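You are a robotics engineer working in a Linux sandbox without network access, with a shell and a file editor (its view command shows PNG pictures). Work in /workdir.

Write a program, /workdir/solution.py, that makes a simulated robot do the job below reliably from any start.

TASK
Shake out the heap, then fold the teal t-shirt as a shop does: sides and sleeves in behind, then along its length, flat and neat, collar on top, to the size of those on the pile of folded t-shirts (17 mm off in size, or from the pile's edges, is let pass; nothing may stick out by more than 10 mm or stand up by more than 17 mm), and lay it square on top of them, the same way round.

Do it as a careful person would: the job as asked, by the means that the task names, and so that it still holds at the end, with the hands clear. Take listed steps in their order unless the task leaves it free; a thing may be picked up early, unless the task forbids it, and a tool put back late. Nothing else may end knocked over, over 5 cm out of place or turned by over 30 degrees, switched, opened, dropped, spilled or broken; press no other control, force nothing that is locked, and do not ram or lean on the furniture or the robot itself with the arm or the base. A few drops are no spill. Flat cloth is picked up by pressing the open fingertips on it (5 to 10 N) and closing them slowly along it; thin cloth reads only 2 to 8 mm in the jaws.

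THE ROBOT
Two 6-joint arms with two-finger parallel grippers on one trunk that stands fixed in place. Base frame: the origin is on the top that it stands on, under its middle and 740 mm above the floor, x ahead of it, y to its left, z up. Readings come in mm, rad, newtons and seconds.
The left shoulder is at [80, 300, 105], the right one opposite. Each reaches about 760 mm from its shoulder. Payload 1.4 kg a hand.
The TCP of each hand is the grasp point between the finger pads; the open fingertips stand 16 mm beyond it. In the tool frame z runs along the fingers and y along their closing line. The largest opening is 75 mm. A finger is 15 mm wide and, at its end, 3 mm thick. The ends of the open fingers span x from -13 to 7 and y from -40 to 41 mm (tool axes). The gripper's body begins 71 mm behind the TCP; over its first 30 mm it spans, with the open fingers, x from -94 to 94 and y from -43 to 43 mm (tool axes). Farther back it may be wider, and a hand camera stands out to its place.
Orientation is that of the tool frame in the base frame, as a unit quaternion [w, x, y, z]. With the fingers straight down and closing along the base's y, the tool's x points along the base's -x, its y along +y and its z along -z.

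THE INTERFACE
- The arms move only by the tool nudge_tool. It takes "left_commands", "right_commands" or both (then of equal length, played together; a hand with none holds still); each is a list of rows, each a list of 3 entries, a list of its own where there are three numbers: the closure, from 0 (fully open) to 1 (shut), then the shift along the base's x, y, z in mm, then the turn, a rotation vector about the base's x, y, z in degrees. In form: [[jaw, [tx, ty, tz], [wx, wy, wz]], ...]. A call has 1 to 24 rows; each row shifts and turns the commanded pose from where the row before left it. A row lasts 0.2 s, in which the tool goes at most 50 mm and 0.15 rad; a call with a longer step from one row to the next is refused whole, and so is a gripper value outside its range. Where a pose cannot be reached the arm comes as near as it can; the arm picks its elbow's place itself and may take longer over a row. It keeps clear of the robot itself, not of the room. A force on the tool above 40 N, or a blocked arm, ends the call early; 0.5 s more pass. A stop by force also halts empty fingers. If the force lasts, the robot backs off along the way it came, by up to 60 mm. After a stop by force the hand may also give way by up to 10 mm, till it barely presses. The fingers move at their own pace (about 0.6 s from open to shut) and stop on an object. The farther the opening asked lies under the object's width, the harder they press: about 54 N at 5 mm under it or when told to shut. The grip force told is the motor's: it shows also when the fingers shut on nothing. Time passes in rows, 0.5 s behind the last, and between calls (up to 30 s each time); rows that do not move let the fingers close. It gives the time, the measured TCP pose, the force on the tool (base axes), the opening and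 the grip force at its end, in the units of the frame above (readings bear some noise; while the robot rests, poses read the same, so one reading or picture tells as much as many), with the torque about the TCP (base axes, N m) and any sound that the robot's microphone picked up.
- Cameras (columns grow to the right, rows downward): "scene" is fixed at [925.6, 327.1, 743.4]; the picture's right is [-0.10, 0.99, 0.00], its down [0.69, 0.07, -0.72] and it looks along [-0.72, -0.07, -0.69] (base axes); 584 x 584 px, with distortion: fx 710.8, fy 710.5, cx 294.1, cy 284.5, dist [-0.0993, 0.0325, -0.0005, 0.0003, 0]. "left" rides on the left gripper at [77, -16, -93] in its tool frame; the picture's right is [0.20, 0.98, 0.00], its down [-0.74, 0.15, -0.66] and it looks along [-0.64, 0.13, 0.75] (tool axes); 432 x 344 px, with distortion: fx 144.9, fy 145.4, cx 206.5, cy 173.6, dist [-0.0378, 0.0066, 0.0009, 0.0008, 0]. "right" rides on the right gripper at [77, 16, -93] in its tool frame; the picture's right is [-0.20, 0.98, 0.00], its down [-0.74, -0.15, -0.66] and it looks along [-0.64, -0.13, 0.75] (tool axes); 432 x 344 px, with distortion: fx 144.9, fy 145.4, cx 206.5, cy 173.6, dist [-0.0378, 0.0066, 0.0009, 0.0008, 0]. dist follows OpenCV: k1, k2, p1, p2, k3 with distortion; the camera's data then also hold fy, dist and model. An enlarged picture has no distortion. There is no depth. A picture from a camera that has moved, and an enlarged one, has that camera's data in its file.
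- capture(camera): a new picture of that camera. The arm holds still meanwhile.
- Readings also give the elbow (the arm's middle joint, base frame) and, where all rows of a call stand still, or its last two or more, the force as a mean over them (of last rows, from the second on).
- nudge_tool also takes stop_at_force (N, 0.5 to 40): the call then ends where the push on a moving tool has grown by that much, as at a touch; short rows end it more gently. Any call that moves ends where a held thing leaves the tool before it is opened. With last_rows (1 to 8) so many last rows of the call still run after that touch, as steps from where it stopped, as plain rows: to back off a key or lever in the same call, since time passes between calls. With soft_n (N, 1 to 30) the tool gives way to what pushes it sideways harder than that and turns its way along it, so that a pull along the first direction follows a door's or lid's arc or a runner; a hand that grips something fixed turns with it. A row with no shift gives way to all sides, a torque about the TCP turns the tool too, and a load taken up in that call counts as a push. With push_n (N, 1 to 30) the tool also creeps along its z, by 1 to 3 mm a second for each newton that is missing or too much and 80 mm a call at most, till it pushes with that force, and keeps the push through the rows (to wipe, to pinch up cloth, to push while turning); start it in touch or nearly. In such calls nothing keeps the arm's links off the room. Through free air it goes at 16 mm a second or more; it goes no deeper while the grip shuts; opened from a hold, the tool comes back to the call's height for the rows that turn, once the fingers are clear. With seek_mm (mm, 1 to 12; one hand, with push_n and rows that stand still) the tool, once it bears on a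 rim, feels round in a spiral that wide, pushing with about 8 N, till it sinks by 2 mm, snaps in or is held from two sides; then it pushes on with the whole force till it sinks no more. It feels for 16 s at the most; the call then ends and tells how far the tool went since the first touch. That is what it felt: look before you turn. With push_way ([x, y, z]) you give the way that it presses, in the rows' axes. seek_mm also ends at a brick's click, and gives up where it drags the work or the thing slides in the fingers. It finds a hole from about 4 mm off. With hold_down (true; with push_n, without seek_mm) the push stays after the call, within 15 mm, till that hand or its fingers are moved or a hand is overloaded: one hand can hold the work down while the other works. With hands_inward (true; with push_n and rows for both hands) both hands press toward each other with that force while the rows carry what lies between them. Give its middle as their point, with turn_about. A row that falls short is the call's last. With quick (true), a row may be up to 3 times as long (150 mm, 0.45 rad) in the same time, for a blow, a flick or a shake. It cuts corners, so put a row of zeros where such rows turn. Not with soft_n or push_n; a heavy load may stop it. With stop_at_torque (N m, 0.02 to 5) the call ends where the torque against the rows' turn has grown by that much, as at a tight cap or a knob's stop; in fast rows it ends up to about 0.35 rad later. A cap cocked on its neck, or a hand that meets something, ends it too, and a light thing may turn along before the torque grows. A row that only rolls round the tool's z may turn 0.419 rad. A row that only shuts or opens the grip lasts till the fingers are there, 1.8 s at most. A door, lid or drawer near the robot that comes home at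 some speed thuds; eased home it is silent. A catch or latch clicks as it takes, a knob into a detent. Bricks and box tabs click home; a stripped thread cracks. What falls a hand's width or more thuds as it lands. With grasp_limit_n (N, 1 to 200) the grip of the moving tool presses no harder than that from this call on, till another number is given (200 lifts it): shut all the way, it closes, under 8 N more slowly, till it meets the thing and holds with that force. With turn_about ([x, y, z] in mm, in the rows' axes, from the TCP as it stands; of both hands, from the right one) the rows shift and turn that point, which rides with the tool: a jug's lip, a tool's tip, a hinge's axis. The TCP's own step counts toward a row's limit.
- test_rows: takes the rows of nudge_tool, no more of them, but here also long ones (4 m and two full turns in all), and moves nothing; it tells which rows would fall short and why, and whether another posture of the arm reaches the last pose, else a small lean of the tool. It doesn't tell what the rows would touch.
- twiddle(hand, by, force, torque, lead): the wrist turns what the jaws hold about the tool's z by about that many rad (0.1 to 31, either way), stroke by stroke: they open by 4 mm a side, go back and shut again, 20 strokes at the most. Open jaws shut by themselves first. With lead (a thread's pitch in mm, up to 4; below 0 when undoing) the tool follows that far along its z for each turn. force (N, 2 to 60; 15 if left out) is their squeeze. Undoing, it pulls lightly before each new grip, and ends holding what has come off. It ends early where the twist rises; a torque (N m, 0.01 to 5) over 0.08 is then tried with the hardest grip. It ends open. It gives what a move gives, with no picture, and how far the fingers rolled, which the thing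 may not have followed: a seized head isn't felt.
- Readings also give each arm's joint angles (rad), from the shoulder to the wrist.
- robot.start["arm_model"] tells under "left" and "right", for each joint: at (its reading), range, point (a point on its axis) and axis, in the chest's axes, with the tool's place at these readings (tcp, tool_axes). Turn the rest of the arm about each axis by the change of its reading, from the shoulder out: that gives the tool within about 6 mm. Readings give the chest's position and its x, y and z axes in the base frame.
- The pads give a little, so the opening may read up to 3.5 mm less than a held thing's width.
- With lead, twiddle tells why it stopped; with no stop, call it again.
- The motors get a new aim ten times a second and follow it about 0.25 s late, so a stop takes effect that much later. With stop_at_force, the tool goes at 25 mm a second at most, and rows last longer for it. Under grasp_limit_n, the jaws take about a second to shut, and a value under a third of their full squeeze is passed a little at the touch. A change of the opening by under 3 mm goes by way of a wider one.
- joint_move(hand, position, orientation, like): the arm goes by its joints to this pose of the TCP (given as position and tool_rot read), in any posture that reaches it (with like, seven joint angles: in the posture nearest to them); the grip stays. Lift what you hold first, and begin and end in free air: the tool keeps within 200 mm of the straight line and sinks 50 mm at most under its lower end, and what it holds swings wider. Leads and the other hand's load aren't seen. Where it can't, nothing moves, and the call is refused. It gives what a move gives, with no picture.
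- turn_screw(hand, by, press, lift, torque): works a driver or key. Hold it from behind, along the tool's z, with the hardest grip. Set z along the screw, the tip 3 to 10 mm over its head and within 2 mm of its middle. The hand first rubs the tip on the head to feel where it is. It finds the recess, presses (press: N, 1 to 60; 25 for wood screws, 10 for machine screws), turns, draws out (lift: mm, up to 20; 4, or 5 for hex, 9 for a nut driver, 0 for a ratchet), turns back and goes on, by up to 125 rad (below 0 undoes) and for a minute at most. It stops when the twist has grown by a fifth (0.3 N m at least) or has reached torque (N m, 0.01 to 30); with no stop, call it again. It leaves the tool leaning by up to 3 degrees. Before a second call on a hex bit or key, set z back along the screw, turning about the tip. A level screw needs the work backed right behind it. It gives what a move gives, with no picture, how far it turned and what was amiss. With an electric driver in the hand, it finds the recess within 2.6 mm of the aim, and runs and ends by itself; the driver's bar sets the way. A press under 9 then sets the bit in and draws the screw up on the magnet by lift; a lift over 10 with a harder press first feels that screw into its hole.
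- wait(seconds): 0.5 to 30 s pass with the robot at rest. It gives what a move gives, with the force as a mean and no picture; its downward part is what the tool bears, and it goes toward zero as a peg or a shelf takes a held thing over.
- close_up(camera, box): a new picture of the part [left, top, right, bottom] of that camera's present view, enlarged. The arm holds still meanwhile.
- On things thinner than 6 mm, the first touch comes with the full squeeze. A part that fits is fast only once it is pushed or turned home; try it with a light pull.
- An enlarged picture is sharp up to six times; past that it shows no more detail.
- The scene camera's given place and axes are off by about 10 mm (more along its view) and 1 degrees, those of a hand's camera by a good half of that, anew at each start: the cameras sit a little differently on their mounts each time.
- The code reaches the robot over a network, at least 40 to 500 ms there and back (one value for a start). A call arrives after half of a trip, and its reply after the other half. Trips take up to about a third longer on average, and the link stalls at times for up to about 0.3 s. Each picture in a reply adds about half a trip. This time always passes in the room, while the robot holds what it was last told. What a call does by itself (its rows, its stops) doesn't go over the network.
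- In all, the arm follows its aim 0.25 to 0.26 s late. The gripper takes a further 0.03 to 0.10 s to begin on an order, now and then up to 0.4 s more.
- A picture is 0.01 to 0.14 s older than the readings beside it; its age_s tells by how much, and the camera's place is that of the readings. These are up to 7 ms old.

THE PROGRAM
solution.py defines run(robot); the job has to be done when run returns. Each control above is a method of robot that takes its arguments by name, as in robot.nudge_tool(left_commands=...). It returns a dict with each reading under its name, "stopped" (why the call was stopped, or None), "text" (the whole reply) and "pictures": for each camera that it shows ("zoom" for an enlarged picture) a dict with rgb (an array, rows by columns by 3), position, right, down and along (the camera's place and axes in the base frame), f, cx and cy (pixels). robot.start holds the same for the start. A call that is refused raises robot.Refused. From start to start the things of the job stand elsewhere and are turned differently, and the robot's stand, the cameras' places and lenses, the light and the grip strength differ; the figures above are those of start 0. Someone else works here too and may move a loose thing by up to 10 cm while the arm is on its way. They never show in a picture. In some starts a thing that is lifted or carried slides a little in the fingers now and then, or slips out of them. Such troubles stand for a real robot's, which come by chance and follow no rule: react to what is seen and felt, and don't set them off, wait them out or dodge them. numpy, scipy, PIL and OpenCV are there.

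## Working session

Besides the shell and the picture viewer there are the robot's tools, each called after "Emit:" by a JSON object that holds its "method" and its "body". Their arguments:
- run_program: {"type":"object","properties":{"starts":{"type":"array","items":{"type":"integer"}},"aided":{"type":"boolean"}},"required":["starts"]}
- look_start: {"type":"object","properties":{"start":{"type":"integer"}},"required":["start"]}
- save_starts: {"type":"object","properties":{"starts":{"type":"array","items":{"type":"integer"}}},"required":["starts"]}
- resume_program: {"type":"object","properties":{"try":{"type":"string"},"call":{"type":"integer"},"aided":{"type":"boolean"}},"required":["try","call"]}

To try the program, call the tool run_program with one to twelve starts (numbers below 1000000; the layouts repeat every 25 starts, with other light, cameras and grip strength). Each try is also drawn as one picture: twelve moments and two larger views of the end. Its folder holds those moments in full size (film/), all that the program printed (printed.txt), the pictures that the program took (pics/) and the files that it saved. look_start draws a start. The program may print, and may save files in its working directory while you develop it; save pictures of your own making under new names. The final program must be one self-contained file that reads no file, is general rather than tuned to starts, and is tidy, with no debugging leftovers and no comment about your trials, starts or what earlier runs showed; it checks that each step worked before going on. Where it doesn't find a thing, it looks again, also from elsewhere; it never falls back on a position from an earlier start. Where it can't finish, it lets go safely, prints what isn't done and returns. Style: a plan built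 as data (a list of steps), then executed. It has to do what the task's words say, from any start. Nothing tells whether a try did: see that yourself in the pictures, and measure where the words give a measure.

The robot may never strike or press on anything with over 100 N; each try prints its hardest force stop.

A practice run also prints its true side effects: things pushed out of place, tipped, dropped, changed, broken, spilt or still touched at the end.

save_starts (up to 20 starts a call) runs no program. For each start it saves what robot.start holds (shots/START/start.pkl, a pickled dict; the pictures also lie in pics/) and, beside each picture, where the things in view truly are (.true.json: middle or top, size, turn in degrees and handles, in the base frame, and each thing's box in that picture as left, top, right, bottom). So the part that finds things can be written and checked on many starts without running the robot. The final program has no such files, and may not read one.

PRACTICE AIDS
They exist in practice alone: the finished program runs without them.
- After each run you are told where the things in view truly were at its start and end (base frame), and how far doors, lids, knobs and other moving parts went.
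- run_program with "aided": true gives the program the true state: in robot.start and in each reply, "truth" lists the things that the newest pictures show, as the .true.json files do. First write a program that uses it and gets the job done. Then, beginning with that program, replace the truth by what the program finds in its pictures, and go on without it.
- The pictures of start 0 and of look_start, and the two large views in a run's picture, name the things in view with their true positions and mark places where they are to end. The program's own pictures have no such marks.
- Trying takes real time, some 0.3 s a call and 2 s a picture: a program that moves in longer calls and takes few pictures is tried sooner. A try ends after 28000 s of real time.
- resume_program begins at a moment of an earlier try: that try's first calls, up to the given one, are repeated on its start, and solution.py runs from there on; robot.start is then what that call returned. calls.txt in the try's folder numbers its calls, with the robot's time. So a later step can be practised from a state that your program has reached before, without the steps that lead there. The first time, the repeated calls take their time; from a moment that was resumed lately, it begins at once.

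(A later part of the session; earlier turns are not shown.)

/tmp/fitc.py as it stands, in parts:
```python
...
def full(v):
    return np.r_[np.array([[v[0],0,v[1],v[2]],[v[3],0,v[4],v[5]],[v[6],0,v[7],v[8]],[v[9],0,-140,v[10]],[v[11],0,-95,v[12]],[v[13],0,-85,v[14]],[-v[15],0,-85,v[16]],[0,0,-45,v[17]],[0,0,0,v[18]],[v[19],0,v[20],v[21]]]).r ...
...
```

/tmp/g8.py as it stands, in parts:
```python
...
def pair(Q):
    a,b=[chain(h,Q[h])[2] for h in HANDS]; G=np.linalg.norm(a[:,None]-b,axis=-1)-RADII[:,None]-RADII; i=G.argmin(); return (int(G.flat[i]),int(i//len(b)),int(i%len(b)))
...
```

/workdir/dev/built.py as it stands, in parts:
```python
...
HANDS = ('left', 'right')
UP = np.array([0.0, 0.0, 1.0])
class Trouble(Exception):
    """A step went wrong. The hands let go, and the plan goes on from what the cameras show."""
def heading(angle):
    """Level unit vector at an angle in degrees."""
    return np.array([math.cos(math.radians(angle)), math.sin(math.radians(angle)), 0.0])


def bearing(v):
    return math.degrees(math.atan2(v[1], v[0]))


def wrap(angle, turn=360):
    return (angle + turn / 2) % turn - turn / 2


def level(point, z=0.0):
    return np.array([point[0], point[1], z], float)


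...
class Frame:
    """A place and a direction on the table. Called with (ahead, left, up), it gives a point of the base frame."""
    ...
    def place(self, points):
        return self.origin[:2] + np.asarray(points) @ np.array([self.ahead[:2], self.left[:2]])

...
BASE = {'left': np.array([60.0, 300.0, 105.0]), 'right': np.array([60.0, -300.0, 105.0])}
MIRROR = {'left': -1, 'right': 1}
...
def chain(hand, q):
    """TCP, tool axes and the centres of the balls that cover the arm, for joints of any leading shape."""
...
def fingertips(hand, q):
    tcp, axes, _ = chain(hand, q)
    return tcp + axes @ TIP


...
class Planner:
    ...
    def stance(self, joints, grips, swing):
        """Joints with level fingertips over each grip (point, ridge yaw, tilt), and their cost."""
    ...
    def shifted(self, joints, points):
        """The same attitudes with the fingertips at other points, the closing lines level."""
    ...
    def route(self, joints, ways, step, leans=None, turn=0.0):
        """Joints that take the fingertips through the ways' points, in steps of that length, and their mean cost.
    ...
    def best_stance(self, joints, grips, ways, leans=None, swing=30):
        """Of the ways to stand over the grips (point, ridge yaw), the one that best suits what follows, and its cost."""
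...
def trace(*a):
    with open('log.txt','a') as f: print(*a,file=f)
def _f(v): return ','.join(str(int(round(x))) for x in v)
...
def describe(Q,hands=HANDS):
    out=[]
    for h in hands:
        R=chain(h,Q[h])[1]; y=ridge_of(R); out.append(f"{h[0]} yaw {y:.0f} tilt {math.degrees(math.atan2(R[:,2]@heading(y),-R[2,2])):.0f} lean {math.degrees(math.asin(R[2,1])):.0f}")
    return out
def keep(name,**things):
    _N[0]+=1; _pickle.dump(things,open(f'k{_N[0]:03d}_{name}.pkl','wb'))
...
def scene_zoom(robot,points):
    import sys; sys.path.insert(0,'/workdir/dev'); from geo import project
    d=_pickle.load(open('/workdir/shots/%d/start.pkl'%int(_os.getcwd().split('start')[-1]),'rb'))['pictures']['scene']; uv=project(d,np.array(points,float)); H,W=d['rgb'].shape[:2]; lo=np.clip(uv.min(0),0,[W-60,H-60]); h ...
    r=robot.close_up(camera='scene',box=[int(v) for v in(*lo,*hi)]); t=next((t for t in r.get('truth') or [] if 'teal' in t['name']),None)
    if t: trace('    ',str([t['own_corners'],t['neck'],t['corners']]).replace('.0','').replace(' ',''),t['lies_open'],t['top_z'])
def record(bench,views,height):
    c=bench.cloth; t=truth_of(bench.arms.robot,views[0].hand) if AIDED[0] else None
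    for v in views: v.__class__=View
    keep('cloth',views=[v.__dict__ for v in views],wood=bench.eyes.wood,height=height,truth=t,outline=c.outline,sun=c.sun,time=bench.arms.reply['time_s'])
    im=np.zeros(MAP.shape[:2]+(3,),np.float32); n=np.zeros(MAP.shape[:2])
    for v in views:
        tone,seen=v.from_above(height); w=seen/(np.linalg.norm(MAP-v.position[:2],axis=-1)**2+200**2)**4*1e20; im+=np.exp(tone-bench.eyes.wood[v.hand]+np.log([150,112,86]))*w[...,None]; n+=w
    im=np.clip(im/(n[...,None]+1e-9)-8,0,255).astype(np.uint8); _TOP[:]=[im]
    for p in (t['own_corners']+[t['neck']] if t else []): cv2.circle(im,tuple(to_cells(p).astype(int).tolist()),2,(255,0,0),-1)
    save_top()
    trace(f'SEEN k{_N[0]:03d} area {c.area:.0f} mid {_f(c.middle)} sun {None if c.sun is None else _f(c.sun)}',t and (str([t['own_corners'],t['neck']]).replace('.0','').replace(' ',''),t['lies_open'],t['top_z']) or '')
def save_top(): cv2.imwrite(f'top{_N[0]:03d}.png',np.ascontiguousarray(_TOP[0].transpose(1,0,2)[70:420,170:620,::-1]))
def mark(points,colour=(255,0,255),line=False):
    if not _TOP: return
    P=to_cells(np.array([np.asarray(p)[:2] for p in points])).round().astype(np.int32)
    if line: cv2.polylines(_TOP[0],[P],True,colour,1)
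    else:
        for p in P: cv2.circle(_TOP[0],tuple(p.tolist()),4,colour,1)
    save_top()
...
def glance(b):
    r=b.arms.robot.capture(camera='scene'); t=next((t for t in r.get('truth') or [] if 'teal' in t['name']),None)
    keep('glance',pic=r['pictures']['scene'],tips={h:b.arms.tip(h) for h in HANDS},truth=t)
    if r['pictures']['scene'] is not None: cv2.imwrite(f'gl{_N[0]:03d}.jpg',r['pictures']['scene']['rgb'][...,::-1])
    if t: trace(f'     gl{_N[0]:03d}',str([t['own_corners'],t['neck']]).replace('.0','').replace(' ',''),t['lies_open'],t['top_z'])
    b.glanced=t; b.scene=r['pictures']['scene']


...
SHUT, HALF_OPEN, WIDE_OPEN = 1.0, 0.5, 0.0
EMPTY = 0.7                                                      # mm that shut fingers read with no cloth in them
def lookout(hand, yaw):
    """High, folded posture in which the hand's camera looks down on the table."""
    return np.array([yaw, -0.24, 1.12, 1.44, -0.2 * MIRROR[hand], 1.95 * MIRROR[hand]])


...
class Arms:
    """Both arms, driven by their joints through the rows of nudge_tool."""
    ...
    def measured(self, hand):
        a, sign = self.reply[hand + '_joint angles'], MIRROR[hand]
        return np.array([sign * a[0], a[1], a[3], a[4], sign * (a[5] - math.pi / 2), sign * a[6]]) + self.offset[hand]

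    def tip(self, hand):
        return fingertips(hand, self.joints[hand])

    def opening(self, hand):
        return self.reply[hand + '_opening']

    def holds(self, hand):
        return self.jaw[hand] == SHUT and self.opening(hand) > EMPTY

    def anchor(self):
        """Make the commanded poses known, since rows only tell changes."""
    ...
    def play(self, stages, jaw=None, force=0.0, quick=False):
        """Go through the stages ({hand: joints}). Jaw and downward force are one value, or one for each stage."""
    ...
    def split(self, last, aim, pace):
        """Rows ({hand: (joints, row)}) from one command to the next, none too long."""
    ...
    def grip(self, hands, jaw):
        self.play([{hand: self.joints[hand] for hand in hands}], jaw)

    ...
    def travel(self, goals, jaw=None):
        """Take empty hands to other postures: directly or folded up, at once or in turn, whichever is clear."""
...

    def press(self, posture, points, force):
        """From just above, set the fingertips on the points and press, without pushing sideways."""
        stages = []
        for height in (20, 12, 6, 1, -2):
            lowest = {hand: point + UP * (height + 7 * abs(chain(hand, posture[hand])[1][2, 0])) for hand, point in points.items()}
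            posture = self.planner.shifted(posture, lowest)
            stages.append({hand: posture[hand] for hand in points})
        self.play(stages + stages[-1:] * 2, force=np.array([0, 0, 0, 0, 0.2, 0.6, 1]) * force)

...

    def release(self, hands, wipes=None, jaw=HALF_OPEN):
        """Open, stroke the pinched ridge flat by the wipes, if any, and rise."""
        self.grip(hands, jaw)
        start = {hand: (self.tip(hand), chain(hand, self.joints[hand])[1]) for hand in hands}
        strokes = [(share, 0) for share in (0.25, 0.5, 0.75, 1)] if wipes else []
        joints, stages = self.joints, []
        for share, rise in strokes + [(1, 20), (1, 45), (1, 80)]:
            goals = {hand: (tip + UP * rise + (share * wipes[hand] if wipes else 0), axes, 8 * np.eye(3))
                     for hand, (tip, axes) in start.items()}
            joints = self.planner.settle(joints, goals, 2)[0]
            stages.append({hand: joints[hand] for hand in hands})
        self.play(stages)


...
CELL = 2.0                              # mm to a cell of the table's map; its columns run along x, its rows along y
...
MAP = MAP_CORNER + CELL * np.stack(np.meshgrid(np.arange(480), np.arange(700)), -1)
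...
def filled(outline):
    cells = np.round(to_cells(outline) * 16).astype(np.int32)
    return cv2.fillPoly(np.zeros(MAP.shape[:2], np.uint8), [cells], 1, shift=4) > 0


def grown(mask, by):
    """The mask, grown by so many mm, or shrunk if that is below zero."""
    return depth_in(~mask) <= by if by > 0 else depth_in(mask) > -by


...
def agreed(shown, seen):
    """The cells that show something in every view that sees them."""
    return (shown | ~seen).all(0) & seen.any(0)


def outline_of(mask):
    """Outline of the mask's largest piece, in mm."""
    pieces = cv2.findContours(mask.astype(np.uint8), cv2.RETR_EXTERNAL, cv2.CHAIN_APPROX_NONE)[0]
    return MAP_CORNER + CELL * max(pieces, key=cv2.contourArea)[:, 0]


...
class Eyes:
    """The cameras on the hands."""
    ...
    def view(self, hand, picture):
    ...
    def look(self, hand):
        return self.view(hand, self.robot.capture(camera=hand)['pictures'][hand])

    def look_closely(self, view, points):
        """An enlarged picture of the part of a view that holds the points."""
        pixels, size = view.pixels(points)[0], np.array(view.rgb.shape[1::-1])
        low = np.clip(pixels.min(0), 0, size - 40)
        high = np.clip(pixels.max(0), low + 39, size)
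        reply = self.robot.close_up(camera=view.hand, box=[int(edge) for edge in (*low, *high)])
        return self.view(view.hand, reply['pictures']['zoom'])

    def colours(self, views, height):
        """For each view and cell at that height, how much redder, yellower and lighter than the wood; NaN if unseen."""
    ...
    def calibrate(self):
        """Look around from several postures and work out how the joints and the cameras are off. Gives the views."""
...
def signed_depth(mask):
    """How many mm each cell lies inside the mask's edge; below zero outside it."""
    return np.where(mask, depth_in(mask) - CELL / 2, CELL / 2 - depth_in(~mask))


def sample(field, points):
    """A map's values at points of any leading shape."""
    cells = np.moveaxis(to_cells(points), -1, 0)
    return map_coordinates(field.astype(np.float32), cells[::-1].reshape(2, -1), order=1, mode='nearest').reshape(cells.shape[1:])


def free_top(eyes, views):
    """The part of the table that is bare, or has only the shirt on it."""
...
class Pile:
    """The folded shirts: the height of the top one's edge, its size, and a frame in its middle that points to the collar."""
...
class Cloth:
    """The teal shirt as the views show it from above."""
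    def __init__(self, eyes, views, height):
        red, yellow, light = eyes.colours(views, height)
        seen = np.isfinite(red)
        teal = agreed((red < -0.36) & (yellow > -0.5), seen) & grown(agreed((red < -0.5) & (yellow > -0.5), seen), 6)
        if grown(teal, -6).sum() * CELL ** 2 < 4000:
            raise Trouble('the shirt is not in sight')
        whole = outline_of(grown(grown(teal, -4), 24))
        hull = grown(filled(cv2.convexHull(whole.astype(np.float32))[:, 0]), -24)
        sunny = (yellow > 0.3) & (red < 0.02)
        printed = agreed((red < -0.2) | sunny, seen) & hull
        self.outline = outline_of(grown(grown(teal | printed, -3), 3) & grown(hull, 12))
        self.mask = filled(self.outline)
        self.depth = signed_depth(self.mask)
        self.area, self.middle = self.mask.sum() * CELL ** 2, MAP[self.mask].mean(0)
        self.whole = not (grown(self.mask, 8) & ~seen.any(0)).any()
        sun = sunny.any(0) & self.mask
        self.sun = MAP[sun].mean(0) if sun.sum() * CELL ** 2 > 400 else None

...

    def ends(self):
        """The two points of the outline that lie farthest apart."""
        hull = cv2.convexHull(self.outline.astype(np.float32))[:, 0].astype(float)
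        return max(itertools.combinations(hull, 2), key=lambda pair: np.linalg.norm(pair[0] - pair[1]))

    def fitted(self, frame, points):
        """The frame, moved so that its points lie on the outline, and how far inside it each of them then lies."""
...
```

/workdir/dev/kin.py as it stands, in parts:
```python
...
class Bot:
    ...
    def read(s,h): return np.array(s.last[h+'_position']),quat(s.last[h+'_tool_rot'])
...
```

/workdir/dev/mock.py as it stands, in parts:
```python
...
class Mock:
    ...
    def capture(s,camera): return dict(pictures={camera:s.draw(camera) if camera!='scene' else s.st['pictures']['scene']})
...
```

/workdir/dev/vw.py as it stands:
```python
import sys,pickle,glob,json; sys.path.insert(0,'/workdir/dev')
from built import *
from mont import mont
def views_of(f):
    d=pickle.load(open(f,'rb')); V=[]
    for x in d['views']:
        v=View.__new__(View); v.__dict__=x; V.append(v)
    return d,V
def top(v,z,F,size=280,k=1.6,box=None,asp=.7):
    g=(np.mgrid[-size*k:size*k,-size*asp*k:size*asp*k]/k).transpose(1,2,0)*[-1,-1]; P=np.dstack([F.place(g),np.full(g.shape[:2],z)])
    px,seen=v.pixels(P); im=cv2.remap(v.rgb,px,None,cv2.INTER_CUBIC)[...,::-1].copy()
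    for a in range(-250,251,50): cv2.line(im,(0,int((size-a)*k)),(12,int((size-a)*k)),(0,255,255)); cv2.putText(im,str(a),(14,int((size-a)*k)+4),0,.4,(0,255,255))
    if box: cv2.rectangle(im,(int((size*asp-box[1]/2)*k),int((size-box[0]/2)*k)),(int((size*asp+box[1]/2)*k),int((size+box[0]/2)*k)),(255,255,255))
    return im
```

View /workdir/dev/m1.png

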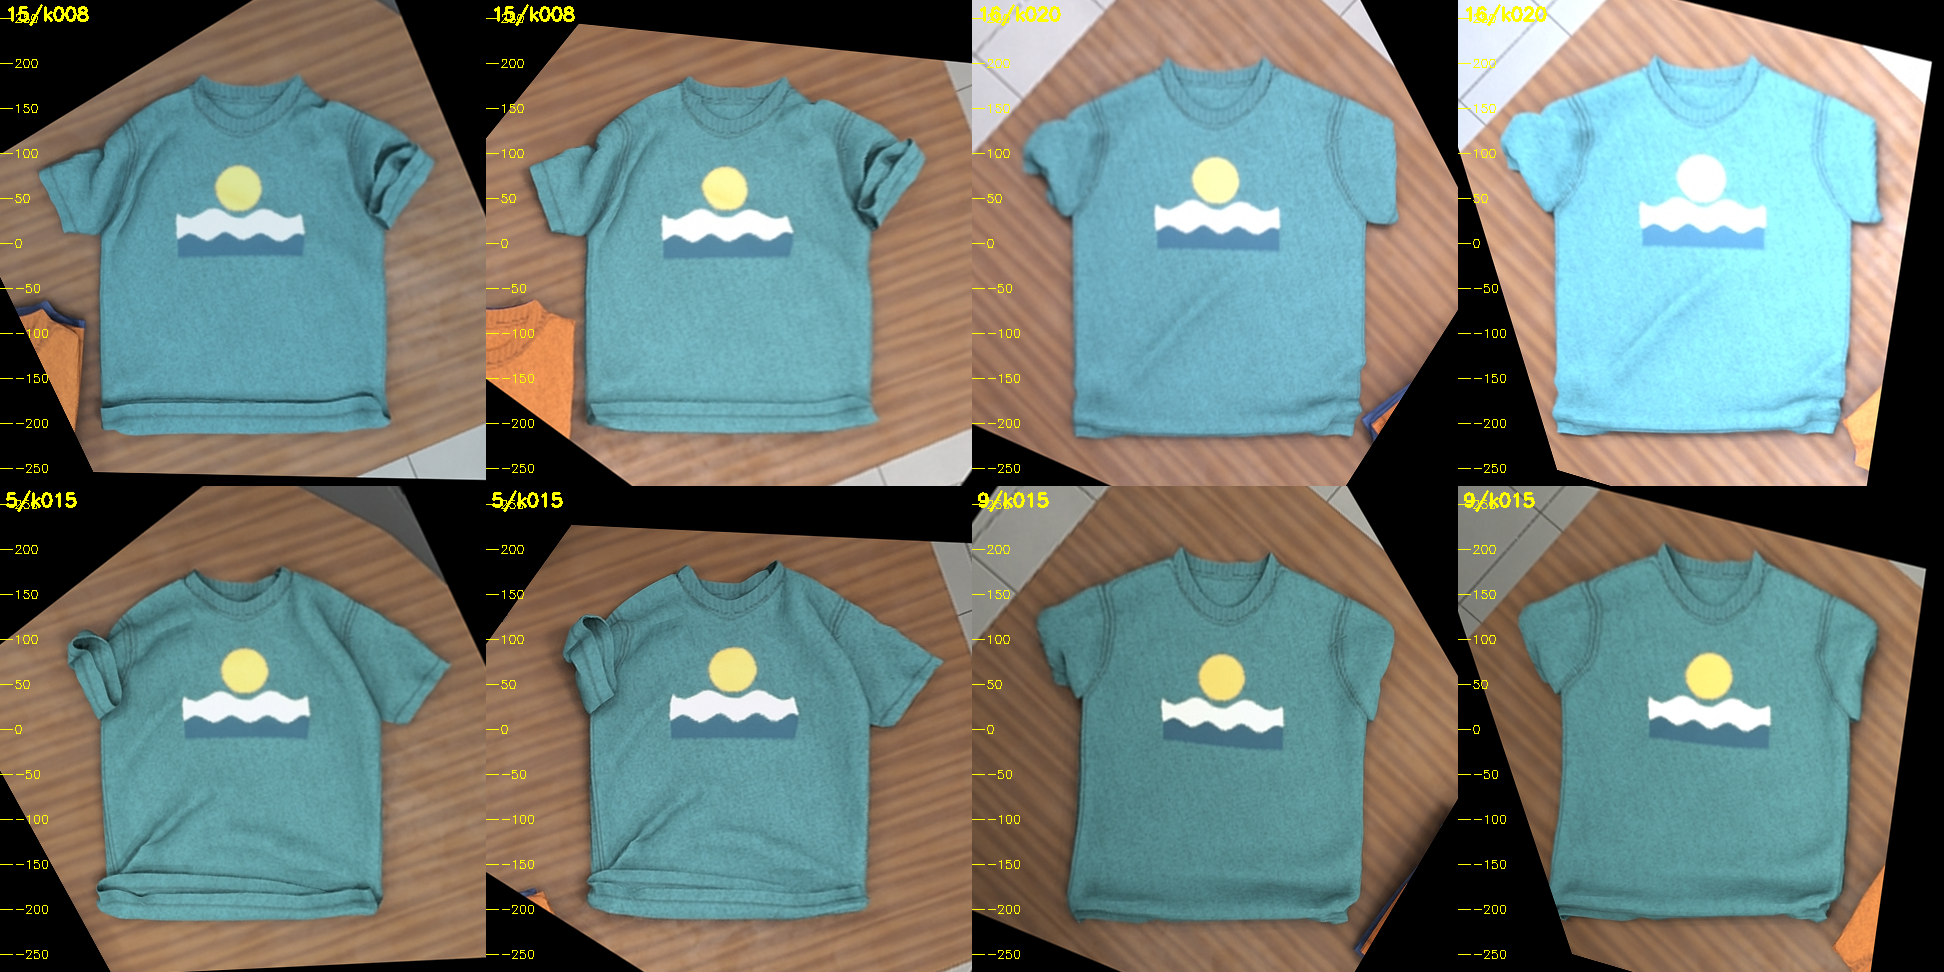

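```bash
cd /workdir/dev; python - <<'E'
s=open('src/d_things.py').read()
a=s.index("        sunny = (yellow > 0.3)"); b=s.index("    def ends(self):")
s=s[:a]+'''        paler = agreed((red < -0.14) | ((yellow > 0.3) & (red < 0.02)), seen) & hull
        self.outline = outline_of(grown(grown(teal | paler, -3), 3) & grown(hull, 12))
        self.mask = filled(self.outline)
        self.depth = signed_depth(self.mask)
        self.area, self.middle = self.mask.sum() * CELL ** 2, MAP[self.mask].mean(0)
        self.whole = not (grown(self.mask, 8) & ~seen.any(0)).any()
        printed = grown(grown(paler & agreed(red > -0.45, seen) & (self.depth > 10), -5), 5)
        self.print = MAP[printed].mean(0) if printed.sum() * CELL ** 2 > 2000 else None

    def footing(self, spots, yaw):
        """How far inside the cloth both half-open fingertips stand at these spots, for a ridge along yaw."""
        return np.min([sample(self.depth, spots + Frame((0, 0), yaw)(along, across)[:2])
                       for along in (-7, 7) for across in (-19, 19)], 0)

    def hold_near(self, point, yaw, margin=8):
        """The place nearest to the point where the fingers can pinch a ridge along yaw."""
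        spots = MAP[self.depth > 0]
        lack = np.maximum(0, margin - self.footing(spots, yaw))
        return spots[(np.linalg.norm(spots - point[:2], axis=1) + 8 * lack).argmin()]

'''+s[b:]
open('src/d_things.py','w').write(s)
E
cat > src/e_shirt.py <<'E'
# ------------------------------------------------------------------ how the shirt lies
# The shirt's frame has its origin between the collar's points and looks away from the hem. Marks are (ahead, left) in mm.

HALF_WIDTH, SLEEVE_SPAN, PRINT_AT = 155, 470, -155
SHORTEST = 380                          # from the hem to the collar's points, for the shirt to count as laid out


def mirrored(marks):
    """Marks on the left side, and back again on the right side."""
    return np.array([(ahead, side * left) for side in (1, -1) for ahead, left in marks[::side]], float)


COLLAR_MARKS = mirrored([(-9, 15), (-3, 42), (-11, 70)])


def hem_marks(half):
    return mirrored([(0, left) for left in (15, 45, 75, 105)] + [(ahead, half) for ahead in (35, 60, 85, 110)])


def extent(cloth, frame, half=70):
    """Where the cloth begins and ends along the frame's axis."""
    ahead, left = frame.local(cloth.outline).T
    near = ahead[np.abs(left) < half]
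    return (np.percentile(near, 15), near.max()) if len(near) else (0, 0)


def hem_of(cloth):
    """A frame on the hem's middle and half the hem's width, if the hem and both its corners lie flat."""
    found = []
    for angle in range(0, 360, 4):
        ahead, left = Frame((0, 0), angle).local(cloth.outline).T
        back = np.percentile(ahead, 3)
        sides = left[(ahead > back + 35) & (ahead < back + 100)]
        if ahead.max() - back > 220 and abs(np.ptp(sides) / 2 - HALF_WIDTH) < 18:
            half = np.ptp(sides) / 2 - 3
            frame = Frame(Frame((0, 0), angle)(back, (sides.min() + sides.max()) / 2), angle)
            found.append((np.abs(sample(cloth.depth, frame.place(hem_marks(half)))).mean(), half, frame))
    if found:
        _, half, frame = min(found, key=lambda option: option[0])
        frame, misfit = cloth.fitted(frame, hem_marks(half))
        trace('  hem?', round(half), _f(misfit))  #dev
        if np.percentile(np.abs(misfit), 85) < 9:
            return frame, half
    return None


def flat_shirt(cloth):
    """The shirt's frame, if it lies flat from the hem to the collar, either way up."""
    hem = hem_of(cloth)
    if hem:
        frame, half = hem
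        length = extent(cloth, frame)[1]
        sides = mirrored([(ahead - length, half) for ahead in (40, 80, 120)])
        shirt, misfit = cloth.fitted(Frame(frame(length), frame.angle),
                                     np.r_[COLLAR_MARKS, mirrored([(-25, 98), (-38, 124)]), sides])
        trace('  flat?', round(length), _f(misfit), cloth.print is not None and _f(shirt.local(cloth.print)))  #dev
        if length > SHORTEST and np.percentile(np.abs(misfit), 80) < 12:
            return shirt
    return None


def face_up(cloth, shirt):
    """Whether the print shows in its place on the chest."""
    return cloth.print is not None and (np.abs(shirt.local(cloth.print) - [PRINT_AT, 0]) < [40, 24]).all()
E
cat > src/f_bench.py <<'E'
# ------------------------------------------------------------------ handling cloth

NEAREST, FARTHEST = 200, 590            # from its base, where a hand works well on the table


def other(hand):
    return HANDS[hand == 'left']


def resting(hand):
    return lookout(hand, -0.6 * MIRROR[hand])


def straining(hand, points, farthest=FARTHEST):
    """A cost for working at these points: small within easy reach, large beyond it."""
    toward = np.asarray(points)[..., :2] - BASE[hand][:2]
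    reach = np.linalg.norm(toward, axis=-1)
    return (np.maximum(0, reach - farthest) ** 2 + 0.002 * (reach - 400) ** 2
            + 0.5 * np.maximum(0, NEAREST - reach) ** 2 + 0.5 * np.maximum(0, 70 - toward[..., 0]) ** 2)


def abreast(poses):
    """Ways for both hands through poses (x, y, z, bearing from the right hand to the left one, span)."""
    poses = np.array(poses, float)
    across = np.array([heading(angle) * span / 2 for angle, span in poses[:, 3:]])
    return {'left': poses[:, :3] + across, 'right': poses[:, :3] - across}


def pose_of(points):
    across = points['left'] - points['right']
    return np.array([*(points['left'] + points['right']) / 2, 90 + wrap(bearing(across) - 90), np.linalg.norm(across[:2])])


class Bench:
    """The table as last seen, and the ways in which the hands pick cloth up from it and lay it down."""

    def __init__(self, robot):
        self.arms = Arms(robot)
        self.planner, self.eyes = self.arms.planner, Eyes(self.arms)
        self.top = self.pile = self.cloth = None

    def overlook(self, place):
        """Views from high up on both sides of a place."""
        yaws = {hand: math.radians(bearing(level(place) - BASE[hand])) - 0.5 * MIRROR[hand] for hand in HANDS}
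        self.arms.travel({hand: lookout(hand, np.clip(yaws[hand], -0.65, 0.65)) for hand in HANDS}, SHUT)
        if any(self.arms.holds(hand) for hand in HANDS):
            raise Trouble('cloth hangs on a finger')
        return [self.eyes.look(hand) for hand in HANDS]

    def enlarged(self, views, mask, height):
        outline = outline_of(grown(mask, 35))
        return [self.eyes.look_closely(view, np.c_[outline, np.full(len(outline), height)]) for view in views]

    def find_cloth(self, place, height=4):
        """Look at the shirt, first where it should be, and from other places until all of it is seen."""
        views = []
        for spot in (place, (400, 350), (400, -350), (400, 0)):
            views += self.overlook(spot)
            try:
                cloth = Cloth(self.eyes, views, height)
            except Trouble:
                continue
            if cloth.whole:
                close = self.enlarged(views if len(views) == 2 else self.overlook(cloth.middle), cloth.mask, height)
                self.cloth = Cloth(self.eyes, close, height)
                self.cloth = self.cloth if self.cloth.whole else cloth
                record(self, close, height)  #dev
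                return self.cloth
        raise Trouble('the shirt is not in sight')

    def find_pile(self):
        views = self.overlook(self.pile.frame.origin)
        rough = Pile(self.eyes, views, self.pile.height)
        views = self.enlarged(views, rough.mask, rough.height)
        self.pile = self.planner.pile = Pile(self.eyes, views, rough.height)
        keep('pile', views=[view.__dict__ for view in views], wood=self.eyes.wood, height=rough.height)  #dev
        return self.pile

    def lying_at(self, point):
        """The height at which cloth is pinched at this point of the table or of the pile."""
        return level(point, self.pile.height + 14 if self.pile.distance(level(point)) < -5 else 2)

    def place_for(self, angles, outline, points):
        """The frame in which the outline lies on the free table and each (hand, ahead, left, farthest) is in reach.

        The angles that it may have come with costs of their own."""
        room = signed_depth(self.top & ~grown(self.pile.mask, 20))
        origins = MAP[::5, ::5][room[::5, ::5] > 0]
        edge = np.concatenate([np.linspace(a, b, 4, endpoint=False) for a, b in zip(outline, np.roll(outline, -1, 0))])
        best = []
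        for angle, cost in angles.items():
            turn = Frame((0, 0), angle)
            cost += 0.3 * (np.maximum(0, 10 - sample(room, origins[:, None] + turn.place(edge))) ** 2).sum(1)
            for hand, ahead, left, farthest in points:
                spots = origins + turn(ahead, left)[:2]
                cost += straining(hand, spots, farthest)
                cost += 0.1 * np.maximum(0, 60 - self.pile.distance(np.c_[spots, np.zeros(len(spots))])) ** 2
            best.append((Frame(origins[cost.argmin()], angle), cost.min()))
        frame, cost = min(best, key=lambda option: option[1])
        trace('  place', _f(frame.origin[:2]), round(frame.angle), 'cost', round(cost)); mark(frame.place(outline), (255, 255, 0), True)  #dev
        return frame

    def pinch(self, grips, ways, leans=None, jaw=HALF_OPEN, force=6, rows=5, least=EMPTY, swing=30, inward=0):
        """Pinch up the cloth at the grips ({hand: (point, ridge yaw)}), in a stance that suits the ways to come.

        The hands come `inward` mm nearer to their middle while they shut."""
        arms, hands = self.arms, list(grips)
        idle = {hand: resting(hand) for hand in HANDS if hand not in grips}
        posture, cost = self.planner.best_stance(dict(arms.joints, **idle), grips, ways, leans, swing)
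        trace('  stance', round(cost), describe(posture, hands)); mark([grip[0] for grip in grips.values()])  #dev
        points = {hand: grips[hand][0] for hand in hands}
        middle = np.mean(list(points.values()), 0)
        outward = {hand: (point - middle) / (np.linalg.norm(point - middle) + 1) for hand, point in points.items()}
        high, *above = (self.planner.shifted(posture, {hand: points[hand] + apart * outward[hand] + up * UP for hand in hands})
                        for apart, up in ((25, 130), (5, 75), (0, 45), (0, 32)))
        arms.travel(high, jaw)
        self.check_unmoved(points)
        arms.play([{hand: stage[hand] for hand in hands} for stage in above])
        for extra in (0, 4):
            arms.press({hand: points[hand] for hand in hands}, force + extra)
            arms.shut({hand: -inward * outward[hand] for hand in hands}, force + extra, rows)
            hands = [hand for hand in hands if arms.opening(hand) < least]
            if not hands:
                return
            arms.play([{hand: above[-1][hand] for hand in hands}] * 2, jaw)
        raise Trouble('the fingers caught too little cloth')

    def check_unmoved(self, points):
        red = self.eyes.colours([self.eyes.look(hand) for hand in points], max(point[2] for point in points.values()))[0]
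        near = np.min([np.linalg.norm(MAP - point[:2], axis=-1) for point in points.values()], 0) < 110
        expected = red[:, near & (self.cloth.depth > 12)]
        if (np.abs(expected) < 0.05).sum() > 0.15 * np.isfinite(expected).sum() + 30:
            raise Trouble('the shirt has moved')

    def carry(self, ways, **manner):
        """Move what the hands hold, and see that they still hold it."""
        self.arms.carry(ways, **manner)
        if not all(self.arms.holds(hand) for hand in ways):
            raise Trouble('the cloth slipped out')

    def let_go(self):
        """Lower whatever hangs from the hands onto the free table, open them and raise them."""
        arms = self.arms
        arms.anchor()
        for hand in HANDS:
            if arms.tip(hand)[2] < 110:
                arms.release([hand], jaw=min(HALF_OPEN, arms.jaw[hand]))
        holding = [hand for hand in HANDS if arms.holds(hand)]
        if not holding:
            return
        middle = np.mean([arms.tip(hand) for hand in holding], 0)
        room = signed_depth(self.top & ~self.pile.mask)
        spots = MAP[room > min(190, room.max() - 10)]
        spot = level(spots[sum(straining(hand, spots) for hand in holding).argmin()])
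        if len(holding) == 2:
            span = pose_of({hand: arms.tip(hand) for hand in HANDS})[4]
            arms.carry(abreast([[*spot[:2], height, 90, span] for height in (middle[2], 50)]), 30)
        else:
            hand = holding[0]
            arms.travel({other(hand): resting(other(hand))})
            arms.travel({hand: self.planner.stance(arms.joints, {hand: (spot + 250 * UP, bearing(spot - BASE[hand]), 0)}, 30)[0][hand]})
            arms.carry({hand: [spot + 50 * UP]}, 30)
        arms.release(holding, jaw=WIDE_OPEN)
        arms.carry({hand: [arms.tip(hand) + 100 * UP] for hand in holding}, 45)
E
python - <<'E'
s=open('/workdir/dev/src/b_arms.py').read()
a=s.index("    def press(self"); b=s.index("    def release(self")
s=s[:a]+'''    def press(self, points, force):
        """From just above, set the fingertips on the points and press, without pushing sideways."""
        joints, stages = self.joints, []
        for height in (20, 12, 6, 1, -2):
            joints = self.planner.shifted(joints, {hand: point + UP * (height + 7 * abs(chain(hand, joints[hand])[1][2, 0]))
                                                   for hand, point in points.items()})
            stages.append({hand: joints[hand] for hand in points})
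        self.play(stages + stages[-1:] * 2, force=np.array([0, 0, 0, 0, 0.2, 0.6, 1]) * force)

    def shut(self, drifts, force, rows):
        """Close the pressing fingers slowly along the cloth, while each hand moves by its drift."""
        hands = list(drifts)
        stages = [{hand: self.joints[hand] for hand in hands}] * rows
        if np.any(list(drifts.values())):
            end = self.planner.shifted(self.joints, {hand: self.tip(hand) + drifts[hand] for hand in hands})
            stages = [{hand: self.joints[hand] + share * (end[hand] - self.joints[hand]) for hand in hands}
                      for share in np.linspace(0, 1, rows + 1)[1:]]
        self.play(stages, np.linspace(self.jaw[hands[0]], SHUT, rows + 1)[1:], force * np.linspace(1.05, 0.8, rows))
        self.play(stages[-1:], SHUT, force * 0.8)

'''+s[b:]
open('/workdir/dev/src/b_arms.py','w').write(s)
E
cat > src/g_job.py <<'E'
# ------------------------------------------------------------------ the job

Step = collections.namedtuple('Step', 'name needs act')     # needs() gives what act works on, or None


def distance(first, second):
    return np.linalg.norm(first[:2] - second[:2])


class Job(Bench):
    """The steps by which the shirt gets from the heap onto the pile."""

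    def __init__(self, robot):
        super().__init__(robot)
        self.side = 1                   # 1 where the pile lies to the right of the free table, else -1
        self.laid = None                # the frame in which the last step left the cloth, and how many hands held it

    def survey(self):
        views = self.eyes.calibrate()
        self.top = free_top(self.eyes, views)
        self.pile = self.planner.pile = Pile(self.eyes, views)
        self.side = 1 if self.pile.frame.origin[1] < 0 else -1
        keep('survey', top=self.top, pile=dict(self.pile.__dict__, frame=(self.pile.frame.origin, self.pile.frame.angle)), errors=self.eyes.errors, wood=self.eyes.wood)  #dev
        trace(_time.ctime(), 'pile', _f(self.pile.frame.origin), round(self.pile.frame.angle), round(self.pile.length), round(self.pile.width), self.pile.height)  #dev
        self.find_cloth(Cloth(self.eyes, views, 4).middle)

    def creases(self):
        """For the hand at the collar and the one at the hem, how far the side creases lie from the shirt's axis."""
        return dict(zip(HANDS[::self.side], (self.pile.width / 2 + V['collar'], self.pile.width / 2 + V['hem'])))

    # what the steps need to see

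    def face_down(self):
        shirt = flat_shirt(self.cloth)
        return shirt if shirt and self.cloth.print is None else None

    def loose_end(self):
        """The end to hang the cloth from: of a shirt that lies face down, the sleeve that turns it over."""
        cloth, shirt = self.cloth, self.face_down()
        if shirt:
            return cloth.outline[(shirt.local(cloth.outline) @ [0.2, self.side]).argmax()]
        last = self.laid[0].origin if self.laid else cloth.middle
        return max(cloth.ends(), key=lambda end: distance(end, last))

    def far_corners(self):
        """Two corners to spread the cloth by: its ends, or what hung lowest and the end that is farther from that."""
        cloth = self.cloth
        if self.face_down():
            return None
        if self.laid and self.laid[1] == 2:
            ahead, left = self.laid[0].local(cloth.outline).T
            lowest = cloth.outline[ahead.argmin()]
            corners = lowest, max(cloth.outline[[left.argmin(), left.argmax()]], key=lambda end: distance(end, lowest))
        else:
            corners = cloth.ends()
        return corners if distance(*corners) > 380 else None

    def hem(self):
        return None if self.face_down() else hem_of(self.cloth)

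    def along_crease(self, shirt, side):
        """Grips at both ends of the crease on that side of the shirt."""
        (collar_hand, collar), (hem_hand, hem) = self.creases().items()
        spots = shirt.place(np.linspace((0, side * collar), (-450, side * hem), 226))
        footing = self.cloth.footing(spots, shirt.angle)
        if (footing > 12).sum() < 150:
            return None
        return {collar_hand: (level(spots[footing > 5][0], 2), shirt.angle), hem_hand: (level(spots[footing > 12][-1], 2), shirt.angle)}

    def first_crease(self):
        shirt = flat_shirt(self.cloth)
        return self.along_crease(shirt, self.side) if shirt and face_up(self.cloth, shirt) else None

    def folded_side(self, sides):
        """The shirt's frame, if it lies face up with these sides folded in along their creases."""
        collar, hem = self.creases().values()
        edges = np.concatenate([np.linspace((0, side * (collar + 4)), (-450, side * (hem + 4)), 16)[2:13] for side in sides])
        shirt, misfit = self.cloth.fitted(self.laid[0], np.r_[edges, COLLAR_MARKS])
        trace('  sides?', _f(shirt.origin[:2]), round(shirt.angle), _f(misfit), _f(extent(self.cloth, shirt)), self.cloth.print is not None and _f(shirt.local(self.cloth.print)))  #dev
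        neat = np.percentile(np.abs(misfit), 90) < 18 and np.ptp(extent(self.cloth, shirt)) > SHORTEST - 10
        return shirt if neat and face_up(self.cloth, shirt) else None

    def second_crease(self):
        shirt = self.laid and self.folded_side([self.side])
        return shirt and self.along_crease(shirt, -self.side)

    def strip(self):
        return self.laid and self.folded_side([1, -1])

    def on_pile(self):
        """How the folded shirt's edges lie against the pile's, if all of them are near enough."""
        local = self.pile.frame.local(self.cloth.outline)
        beyond = np.array([-local.min(0), local.max(0)]) - [self.pile.length / 2, self.pile.width / 2]
        trace('RESULT back,right,front,left', _f(beyond.ravel()), 'pile', round(self.pile.length), round(self.pile.width), self.pile.height); mark(outline_of(self.pile.mask), (255, 128, 0), True); final_look(self)  #dev
        return beyond if np.abs(beyond).max() < 40 else None

    # the steps

    def string_out(self, end):
        """Hang the cloth from one end and lay it out in a line: its lowest corner becomes the other end."""
        hand = min(HANDS, key=lambda each: straining(each, end) + 600 * (MIRROR[each] == self.side))
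        yaw = bearing(level(end) - BASE[hand])
        point = self.lying_at(self.cloth.hold_near(end, yaw))
        far_hand = other(hand)
        angles = {angle: 0.0 for angle in range(0, 360, 10) if MIRROR[hand] * heading(angle)[1] < -0.3}
        frame = self.place_for(angles, mirrored([(20, 40), (-150, 90), (-450, 90)]),
                               [(hand, 0, 0, FARTHEST), (hand, -430, 0, FARTHEST), (far_hand, -430, 0, 560)])
        above = (level(self.cloth.middle) + frame(-400)) / 2
        reach = level(above - BASE[hand])
        above += reach * (np.clip(np.linalg.norm(reach), 300, 480) / np.linalg.norm(reach) - 1)
        lift, lay = [point + 50 * UP, above + 590 * UP], [frame(-430, 0, 490), frame(-30, 0, 50), frame(0, 0, 15)]
        self.pinch({hand: (point, yaw)}, {hand: lift}, swing=10)
        for way in (lift, lay):
            turn = bearing(way[-1] - BASE[hand]) - bearing(self.arms.tip(hand) - BASE[hand])
            self.carry({hand: way}, step=36, turn=turn)
        self.arms.release([hand])
        self.find_cloth(frame(-230))
        return frame, 1

    def hang_and_lay(self, grips, span, path, angles, outline, later, shake=False, **manner):
        """Let the cloth hang taut between both hands, and lay it down along a path of (ahead, up) in a frame.

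        That frame is chosen among the angles, for the outline and for the points that the hands must reach later."""
        way = 1 if heading(next(iter(angles)))[0] > 0 else -1
        ends = [(hand, ahead, -way * MIRROR[hand] * span / 2, farthest) for hand in HANDS
                for ahead, farthest in ((0, 620), (path[0][0], 670))]
        frame = self.place_for(angles, outline, ends + later)
        lay = np.array([[*frame(ahead, 0, up), 90 + wrap(frame.angle + 90 * way - 90), span] for ahead, up in path])
        first, last = pose_of({hand: grip[0] for hand, grip in grips.items()}), lay[0] + [0, 0, 35, 0, 0]
        lift = [first + [0, 0, 45, 0, 0]]
        for share in (0.15, 0.4, 0.7, 1):
            pose = first + (last - first) * share
            pose[:2] += (self.cloth.middle - (first[:2] + last[:2]) / 2) * 2 * share * (1 - share)
            pose[2] = last[2] * min(1, 0.25 + 1.7 * share)
            lift.append(pose)
        self.pinch(grips, abreast([*lift, *lay]), **manner)
        self.carry(abreast(lift), step=30)
        glance(self)  #dev
        taut = distance(*(fingertips(hand, self.arms.measured(hand)) for hand in HANDS))
        last[4] = lay[:, 4] = min(span, taut + 14)
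        if shake:
            self.shake(last)
        self.carry(abreast(lay), step=24)
        self.arms.release(HANDS)
        self.find_cloth(frame(path[0][0] / 2))
        return frame

    def shake(self, pose):
        still = {hand: self.arms.joints[hand] for hand in HANDS}
        raised = self.planner.route(still, abreast([pose + [0, 0, 70, 0, -10]]), 200)[0][-1]
        self.arms.play([raised, raised, still, still] * 2, quick=True)

    def shared_out(self, corners):
        """Two corners, for the left hand and the right one."""
        def cost(pair):
            crossing = max(0, abs(wrap(bearing(pair[0] - pair[1]) - 90)) - 90)
            return sum(straining(hand, corner, 630) for hand, corner in zip(HANDS, pair)) + 5 * crossing ** 2

        return min(itertools.permutations(corners), key=cost)

    def spread(self, corners):
        """Shake the cloth by two corners and lay it out toward the robot."""
        corners = self.shared_out(corners)
        yaw = bearing(corners[0] - corners[1])
        points = [self.lying_at(self.cloth.hold_near(corner, yaw)) for corner in corners]
        span = max(distance(*corners) + 10, SLEEVE_SPAN) - sum(map(distance, points, corners))
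        lower_corners = [(hand, -290, MIRROR[hand] * 130, FARTHEST) for hand in HANDS]
        frame = self.hang_and_lay({hand: (point, yaw) for hand, point in zip(HANDS, points)}, span,
                                  [(-310, 325), (-35, 45), (0, 10)], dict.fromkeys(range(140, 221, 5), 0.0),
                                  mirrored([(10, span / 2), (-100, 160), (-310, 160)]), lower_corners, shake=True)
        return frame, 2

    def spread_from_hem(self, hem):
        """Hang the shirt from the corners of its hem and lay it out with the collar toward the robot."""
        hem, half = hem
        ahead, inset, yaw, inward = (14, 28, hem.angle, 14) if V['hem_grip'] else (24, 16, hem.angle + 90, 0)
        points = self.shared_out([hem(ahead, side * (half - inset), 2) for side in (1, -1)])
        span, length = 2 * (half - inset - inward) + 8, 425 - ahead
        collar_hand, hem_hand = HANDS[::self.side]
        crease_ends = [(collar_hand, 35 - length, -90 * self.side, FARTHEST), (hem_hand, -5, -90 * self.side, 605)]
        self.hang_and_lay({hand: (point, yaw) for hand, point in zip(HANDS, points)}, span,
                          [(-length, length + 15), (-35, 45), (0, 10)], dict.fromkeys(range(-30, 31, 3), 0.0),
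                          mirrored([(20, 150), (-190, 155), (-290, 190), (-length, 70)]), crease_ends, inward=inward)

    def fold_first_side(self, grips):
        """Hang the shirt from the line of one crease and lay it down onto the side that hangs beyond it."""
        side, half = self.side, self.pile.width / 2
        span = distance(grips['left'][0], grips['right'][0]) + 14
        best = bearing([math.copysign(0.64, self.pile.frame.ahead[0]), 0.77 * side])
        angles = {best + 90 * side + turn: 1.0 * turn ** 2 for turn in range(-30, 31, 3)}
        next_crease = [(hand, 25 - 2 * half, MIRROR[hand] * span / 2, FARTHEST) for hand in HANDS]
        outline = np.array([(25, 205), (-210, 205), (-220, 0), (-280, -110), (-210, -190), (25, -215)]) * [1, side]
        frame = self.hang_and_lay(grips, span, [(-265, 320), (-250, 255), (-35, 45), (0, 8)], angles, outline, next_crease)
        return Frame(frame(25 - half, -side * (span / 2 + 30)), frame.angle - 90 * side), 0

    def fold_second_side(self, grips):
        """Lift the other crease over the shirt and lay it back, so that the side slides in behind."""
        collar_hand, hem_hand = HANDS[::self.side]
        lift, lay = {}, {}
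        for hand, stretch, rise in ((collar_hand, 7, V['rise']), (hem_hand, -7, 75)):
            crease = Frame(*grips[hand])
            lift[hand], lay[hand] = ([crease(stretch, self.side * inward, up) for inward, up in way]
                                     for way in ([(20, 30), (rise, rise)], [(rise - 20, rise - 22), (25, 32), (0, 8)]))
        self.pinch(grips, {hand: lift[hand] + lay[hand] for hand in HANDS})
        self.carry(lift, step=20)
        glance(self)  #dev
        self.carry(lay, step=15)
        self.arms.release(HANDS)
        self.find_cloth(self.laid[0](-215), 6)
        return self.laid

    def fold_onto_pile(self, shirt):
        """Lift the strip by its middle, so that it hangs doubled, and lay it on the pile with the collar's half on top."""
        pile = self.find_pile()
        way = 1 if shirt.ahead[0] < 0 else -1
        crease, top = V['crease'] - pile.length, pile.height + 20
        grips = {hand: (shirt(crease, way * MIRROR[hand] * V['half'], 3), shirt.angle + 90) for hand in HANDS}
        first = pose_of({hand: grips[hand][0] for hand in HANDS}) + [0, 0, 0, 0, 4]
        line = first[3] + wrap(pile.frame.angle - shirt.angle)
        lay = [[*pile.frame(ahead - pile.length / 2, 0, top + up), line, first[4]]
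               for ahead, up in ((243, 222), (233, 200), (68, 50), (24, 18))]
        lift = [first + [0, 0, 60, 0, 0], *np.linspace(first + [0, 0, top + 222, 0, 0], lay[0], 3)]
        leans = [0, 25 * way, 40 * way]
        self.pinch(grips, abreast(lift + lay[1:]), [0] * 4 + leans, WIDE_OPEN, 9, 12, 4.5, 60)
        self.carry(abreast(lift[:2]), step=20)
        scene_zoom(self.arms.robot, [shirt(i - 215, j, z) for i in (-150, 150) for j in (-170, 170) for z in (0, 300)])  #dev
        self.carry(abreast(lift[2:]), step=20)
        glance(self)  #dev
        self.carry(abreast(lay[1:]), step=13, leans=leans)
        trace('   ', describe(self.arms.joints)); glance(self)  #dev
        self.arms.release(HANDS, dict.fromkeys(HANDS, -45 * pile.frame.ahead + 8 * UP))
        self.find_cloth(pile.frame.origin, top + 8)

    def recover(self):
        """After a trouble: let go, and look at the shirt anew."""
        for _ in range(4):
            try:
                self.let_go()
                return self.find_cloth(self.cloth.middle)
            except Trouble as trouble:
                print('still in trouble:', trouble)
                trace('TROUBLE again', trouble)  #dev
        raise Trouble('the hands and the shirt could not be put in order')
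E
cat > src/h_run.py <<'E'
MOST_STEPS = 30


def carry_out(job, plan):
    """Always take the latest step of the plan that the shirt is ready for; folds only in their order."""
    taken = []
    while len(taken) < MOST_STEPS:
        latest = max(3, taken[-1] + 1 if taken else 0)
        if len(taken) > 2 and len(set(taken[-3:])) == 1 and taken[-1] > 0:
            latest = 0
        index, subject = next((i, subject) for i in range(latest, -1, -1) if (subject := plan[i].needs()) is not None)
        if plan[index].act is None:
            return True
        if out_of_time(taken, index): return False  #dev
        print(plan[index].name)
        trace('OP', plan[index].name, 'min', round((_time.time() - _T0) / 60))  #dev
        taken.append(index)
        try:
            job.laid = plan[index].act(subject)
        except Trouble as trouble:
            print('trouble:', trouble)
            trace('TROUBLE', trouble); glance(job)  #dev
            job.recover()
    return False


def run(robot):
    job = Job(robot)
    plan = [Step('string the heap out', job.loose_end, job.string_out),
            Step('shake it out by two corners', job.far_corners, job.spread),
            Step('lay it flat from its hem', job.hem, job.spread_from_hem),
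            Step('fold the first side in behind', job.first_crease, job.fold_first_side),
            Step('fold the second side in behind', job.second_crease, job.fold_second_side),
            Step('fold it along its length onto the pile', job.strip, job.fold_onto_pile),
            Step('done', job.on_pile, None)]
    try:
        job.survey()
        done = carry_out(job, plan)
    except Trouble as trouble:
        print('giving up:', trouble)
        done = False
    print('The teal shirt lies folded on the pile.' if done else 'Not done: the teal shirt is not neatly folded on the pile.')
E
cat >> hooks.py <<'E'
_T0=_time.time(); _START=int(_os.getcwd().split('start')[-1]) if 'start' in _os.getcwd() else 0; V={}; CAP=[45,58]
def out_of_time(taken,index):
    m=(_time.time()-_T0)/60; return m>CAP[1] or (index<3 and m>CAP[0]-8*(2-index)) or (5 in taken and index<3)
def final_look(job):
    scene_zoom(job.arms.robot,[job.pile.frame(i,j,z) for i in(-140,140) for j in(-130,130) for z in(0,90)])
    r=job.arms.robot.capture(camera='scene'); keep('truth',truth=r.get('truth'))
E
sed -i 's/sun=c.sun/print=c.print/; s/ sun {None if c.sun is None else _f(c.sun)}/ print {None if c.print is None else _f(c.print)}/' hooks.py
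cat > x_var.py <<'E'
_S=[2,5,9,11,13,14,15,16,18,19,22,23]; _i=_S.index(_START) if _START in _S else _START
V.update(hem_grip=_i%2,collar=(4,-3,-10)[_i%3],hem=2,rise=(90,110)[_i//2%2],crease=0,half=(48,60)[_i//6%2])
_run=run
def run(robot):
    trace('VARIANT',V)
    try: _run(robot)
    except Exception:
        import traceback; trace('CRASH',traceback.format_exc())
    trace('END min',round((_time.time()-_T0)/60))
E
python build.py x_var.py; cat > /tmp/rc.py <<'E'
import sys,pickle,glob,os; sys.path.insert(0,'/workdir/dev'); os.chdir('/tmp')
import built as B
from built import *
from vw import views_of
def cloth_of(f):
    d,W=views_of(f); e=Eyes.__new__(Eyes); e.wood=d['wood']; return Cloth(e,W,d['height']),d
if __name__=='__main__':
  for f in sorted(glob.glob('/workdir/data/%s/*/k*cloth.pkl'%sys.argv[1])):
    c,d=cloth_of(f); msg=[]; B.trace=lambda *a:msg.append(a); h=hem_of(c); msg=[]; s=flat_shirt(c); t=d['truth']
    if h or c.print is not None or not c.whole: print(f[18:-10],'whole',c.whole,bool(h),bool(s),s and face_up(c,s),c.print is not None,msg[1:])
E
python -W ignore /tmp/rc.py 048
```

```text
11/k003 whole False False False None True []
11/k010 whole True True False None False [('  flat?', 302, '-3,-9,1,1,-7,0,14,26,28,16,1,2,1,3,3,1', False)]
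13/k006 whole True True False None False [('  flat?', 327, '-3,-10,-5,6,-4,-1,6,17,33,21,5,1,-1,1,2,1', False)]
14/k003 whole False False False None False []
14/k006 whole True True False None False [('  flat?', 320, '-2,-7,0,4,-4,-1,12,18,32,19,5,2,0,1,2,1', False)]
14/k016 whole True True False None False [('  flat?', 233, '-2,-12,-8,8,-2,1,1,7,39,25,-33,6,-1,16,-1,-16', False)]
15/k003 whole False False False None True []
15/k006 whole True True False None False [('  flat?', 302, '-1,-6,2,-1,-7,0,17,31,20,10,0,3,5,1,2,2', False)]
15/k008 whole True True True True True [('  flat?', 393, '0,-1,-1,0,0,0,1,-3,4,1,1,4,4,2,1,1', '-149,8')]
15/k019 whole True True False None False [('  flat?', 308, '-1,-6,-1,1,-7,-2,10,22,28,15,3,2,1,2,1,2', False)]
16/k003 whole False False False None False []
16/k018 whole True True False None False [('  flat?', 308, '-1,-7,0,2,-6,-1,12,24,30,17,0,2,2,2,2,1', False)]
16/k020 whole True True True True True [('  flat?', 413, '0,-1,0,0,0,0,-1,1,3,1,0,3,3,7,3,-2', '-159,1')]
18/k003 whole False False False None True []
18/k006 whole True True False None False [('  flat?', 287, '-3,-6,1,3,-6,-3,12,24,30,17,3,2,1,1,3,2', False)]
19/k003 whole False False False None False []
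2/k003 whole False False False None True []
2/k006 whole True True False None False [('  flat?', 303, '-2,-5,3,1,-6,-2,17,28,25,14,1,2,5,1,3,1', False)]
22/k003 whole False False False None False []
22/k006 whole True True False None False [('  flat?', 307, '-2,-6,1,2,-5,-1,14,26,29,17,1,1,3,0,2,2', False)]
22/k009 whole True False False None True []
22/k018 whole True False False None True []
23/k003 whole False False False None False []
23/k006 whole False True False None False [('  flat?', 360, '-2,-13,-11,8,-1,0,-3,5,37,24,-5,4,3,3,1,-4', False)]
23/k014 whole False False False None True []
5/k006 whole True True False None False [('  flat?', 324, '-1,-7,0,4,-4,-1,9,20,30,18,4,1,-1,2,2,0', False)]
5/k010 whole True False False None True []
5/k013 whole True True False None False [('  flat?', 282, '-1,-5,4,0,-6,-2,18,30,24,13,0,2,0,3,2,-1', False)]
5/k015 whole True True True True True [('  flat?', 389, '-3,-3,0,4,3,-3,1,-3,2,5,2,0,2,1,1,-1', '-137,-4')]
9/k013 whole True True False None False [('  flat?', 299, '-4,-13,-9,12,-1,0,2,11,19,30,-1,1,4,2,3,-5', False)]
9/k015 whole True True True True True [('  flat?', 410, '-1,1,0,-3,-1,2,1,3,-1,-2,1,-2,-3,2,-1,-2', '-163,-2')]
9/k017 whole True False False None True []
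9/k019 whole True False False None True []
9/k021 whole True False False None True []
```

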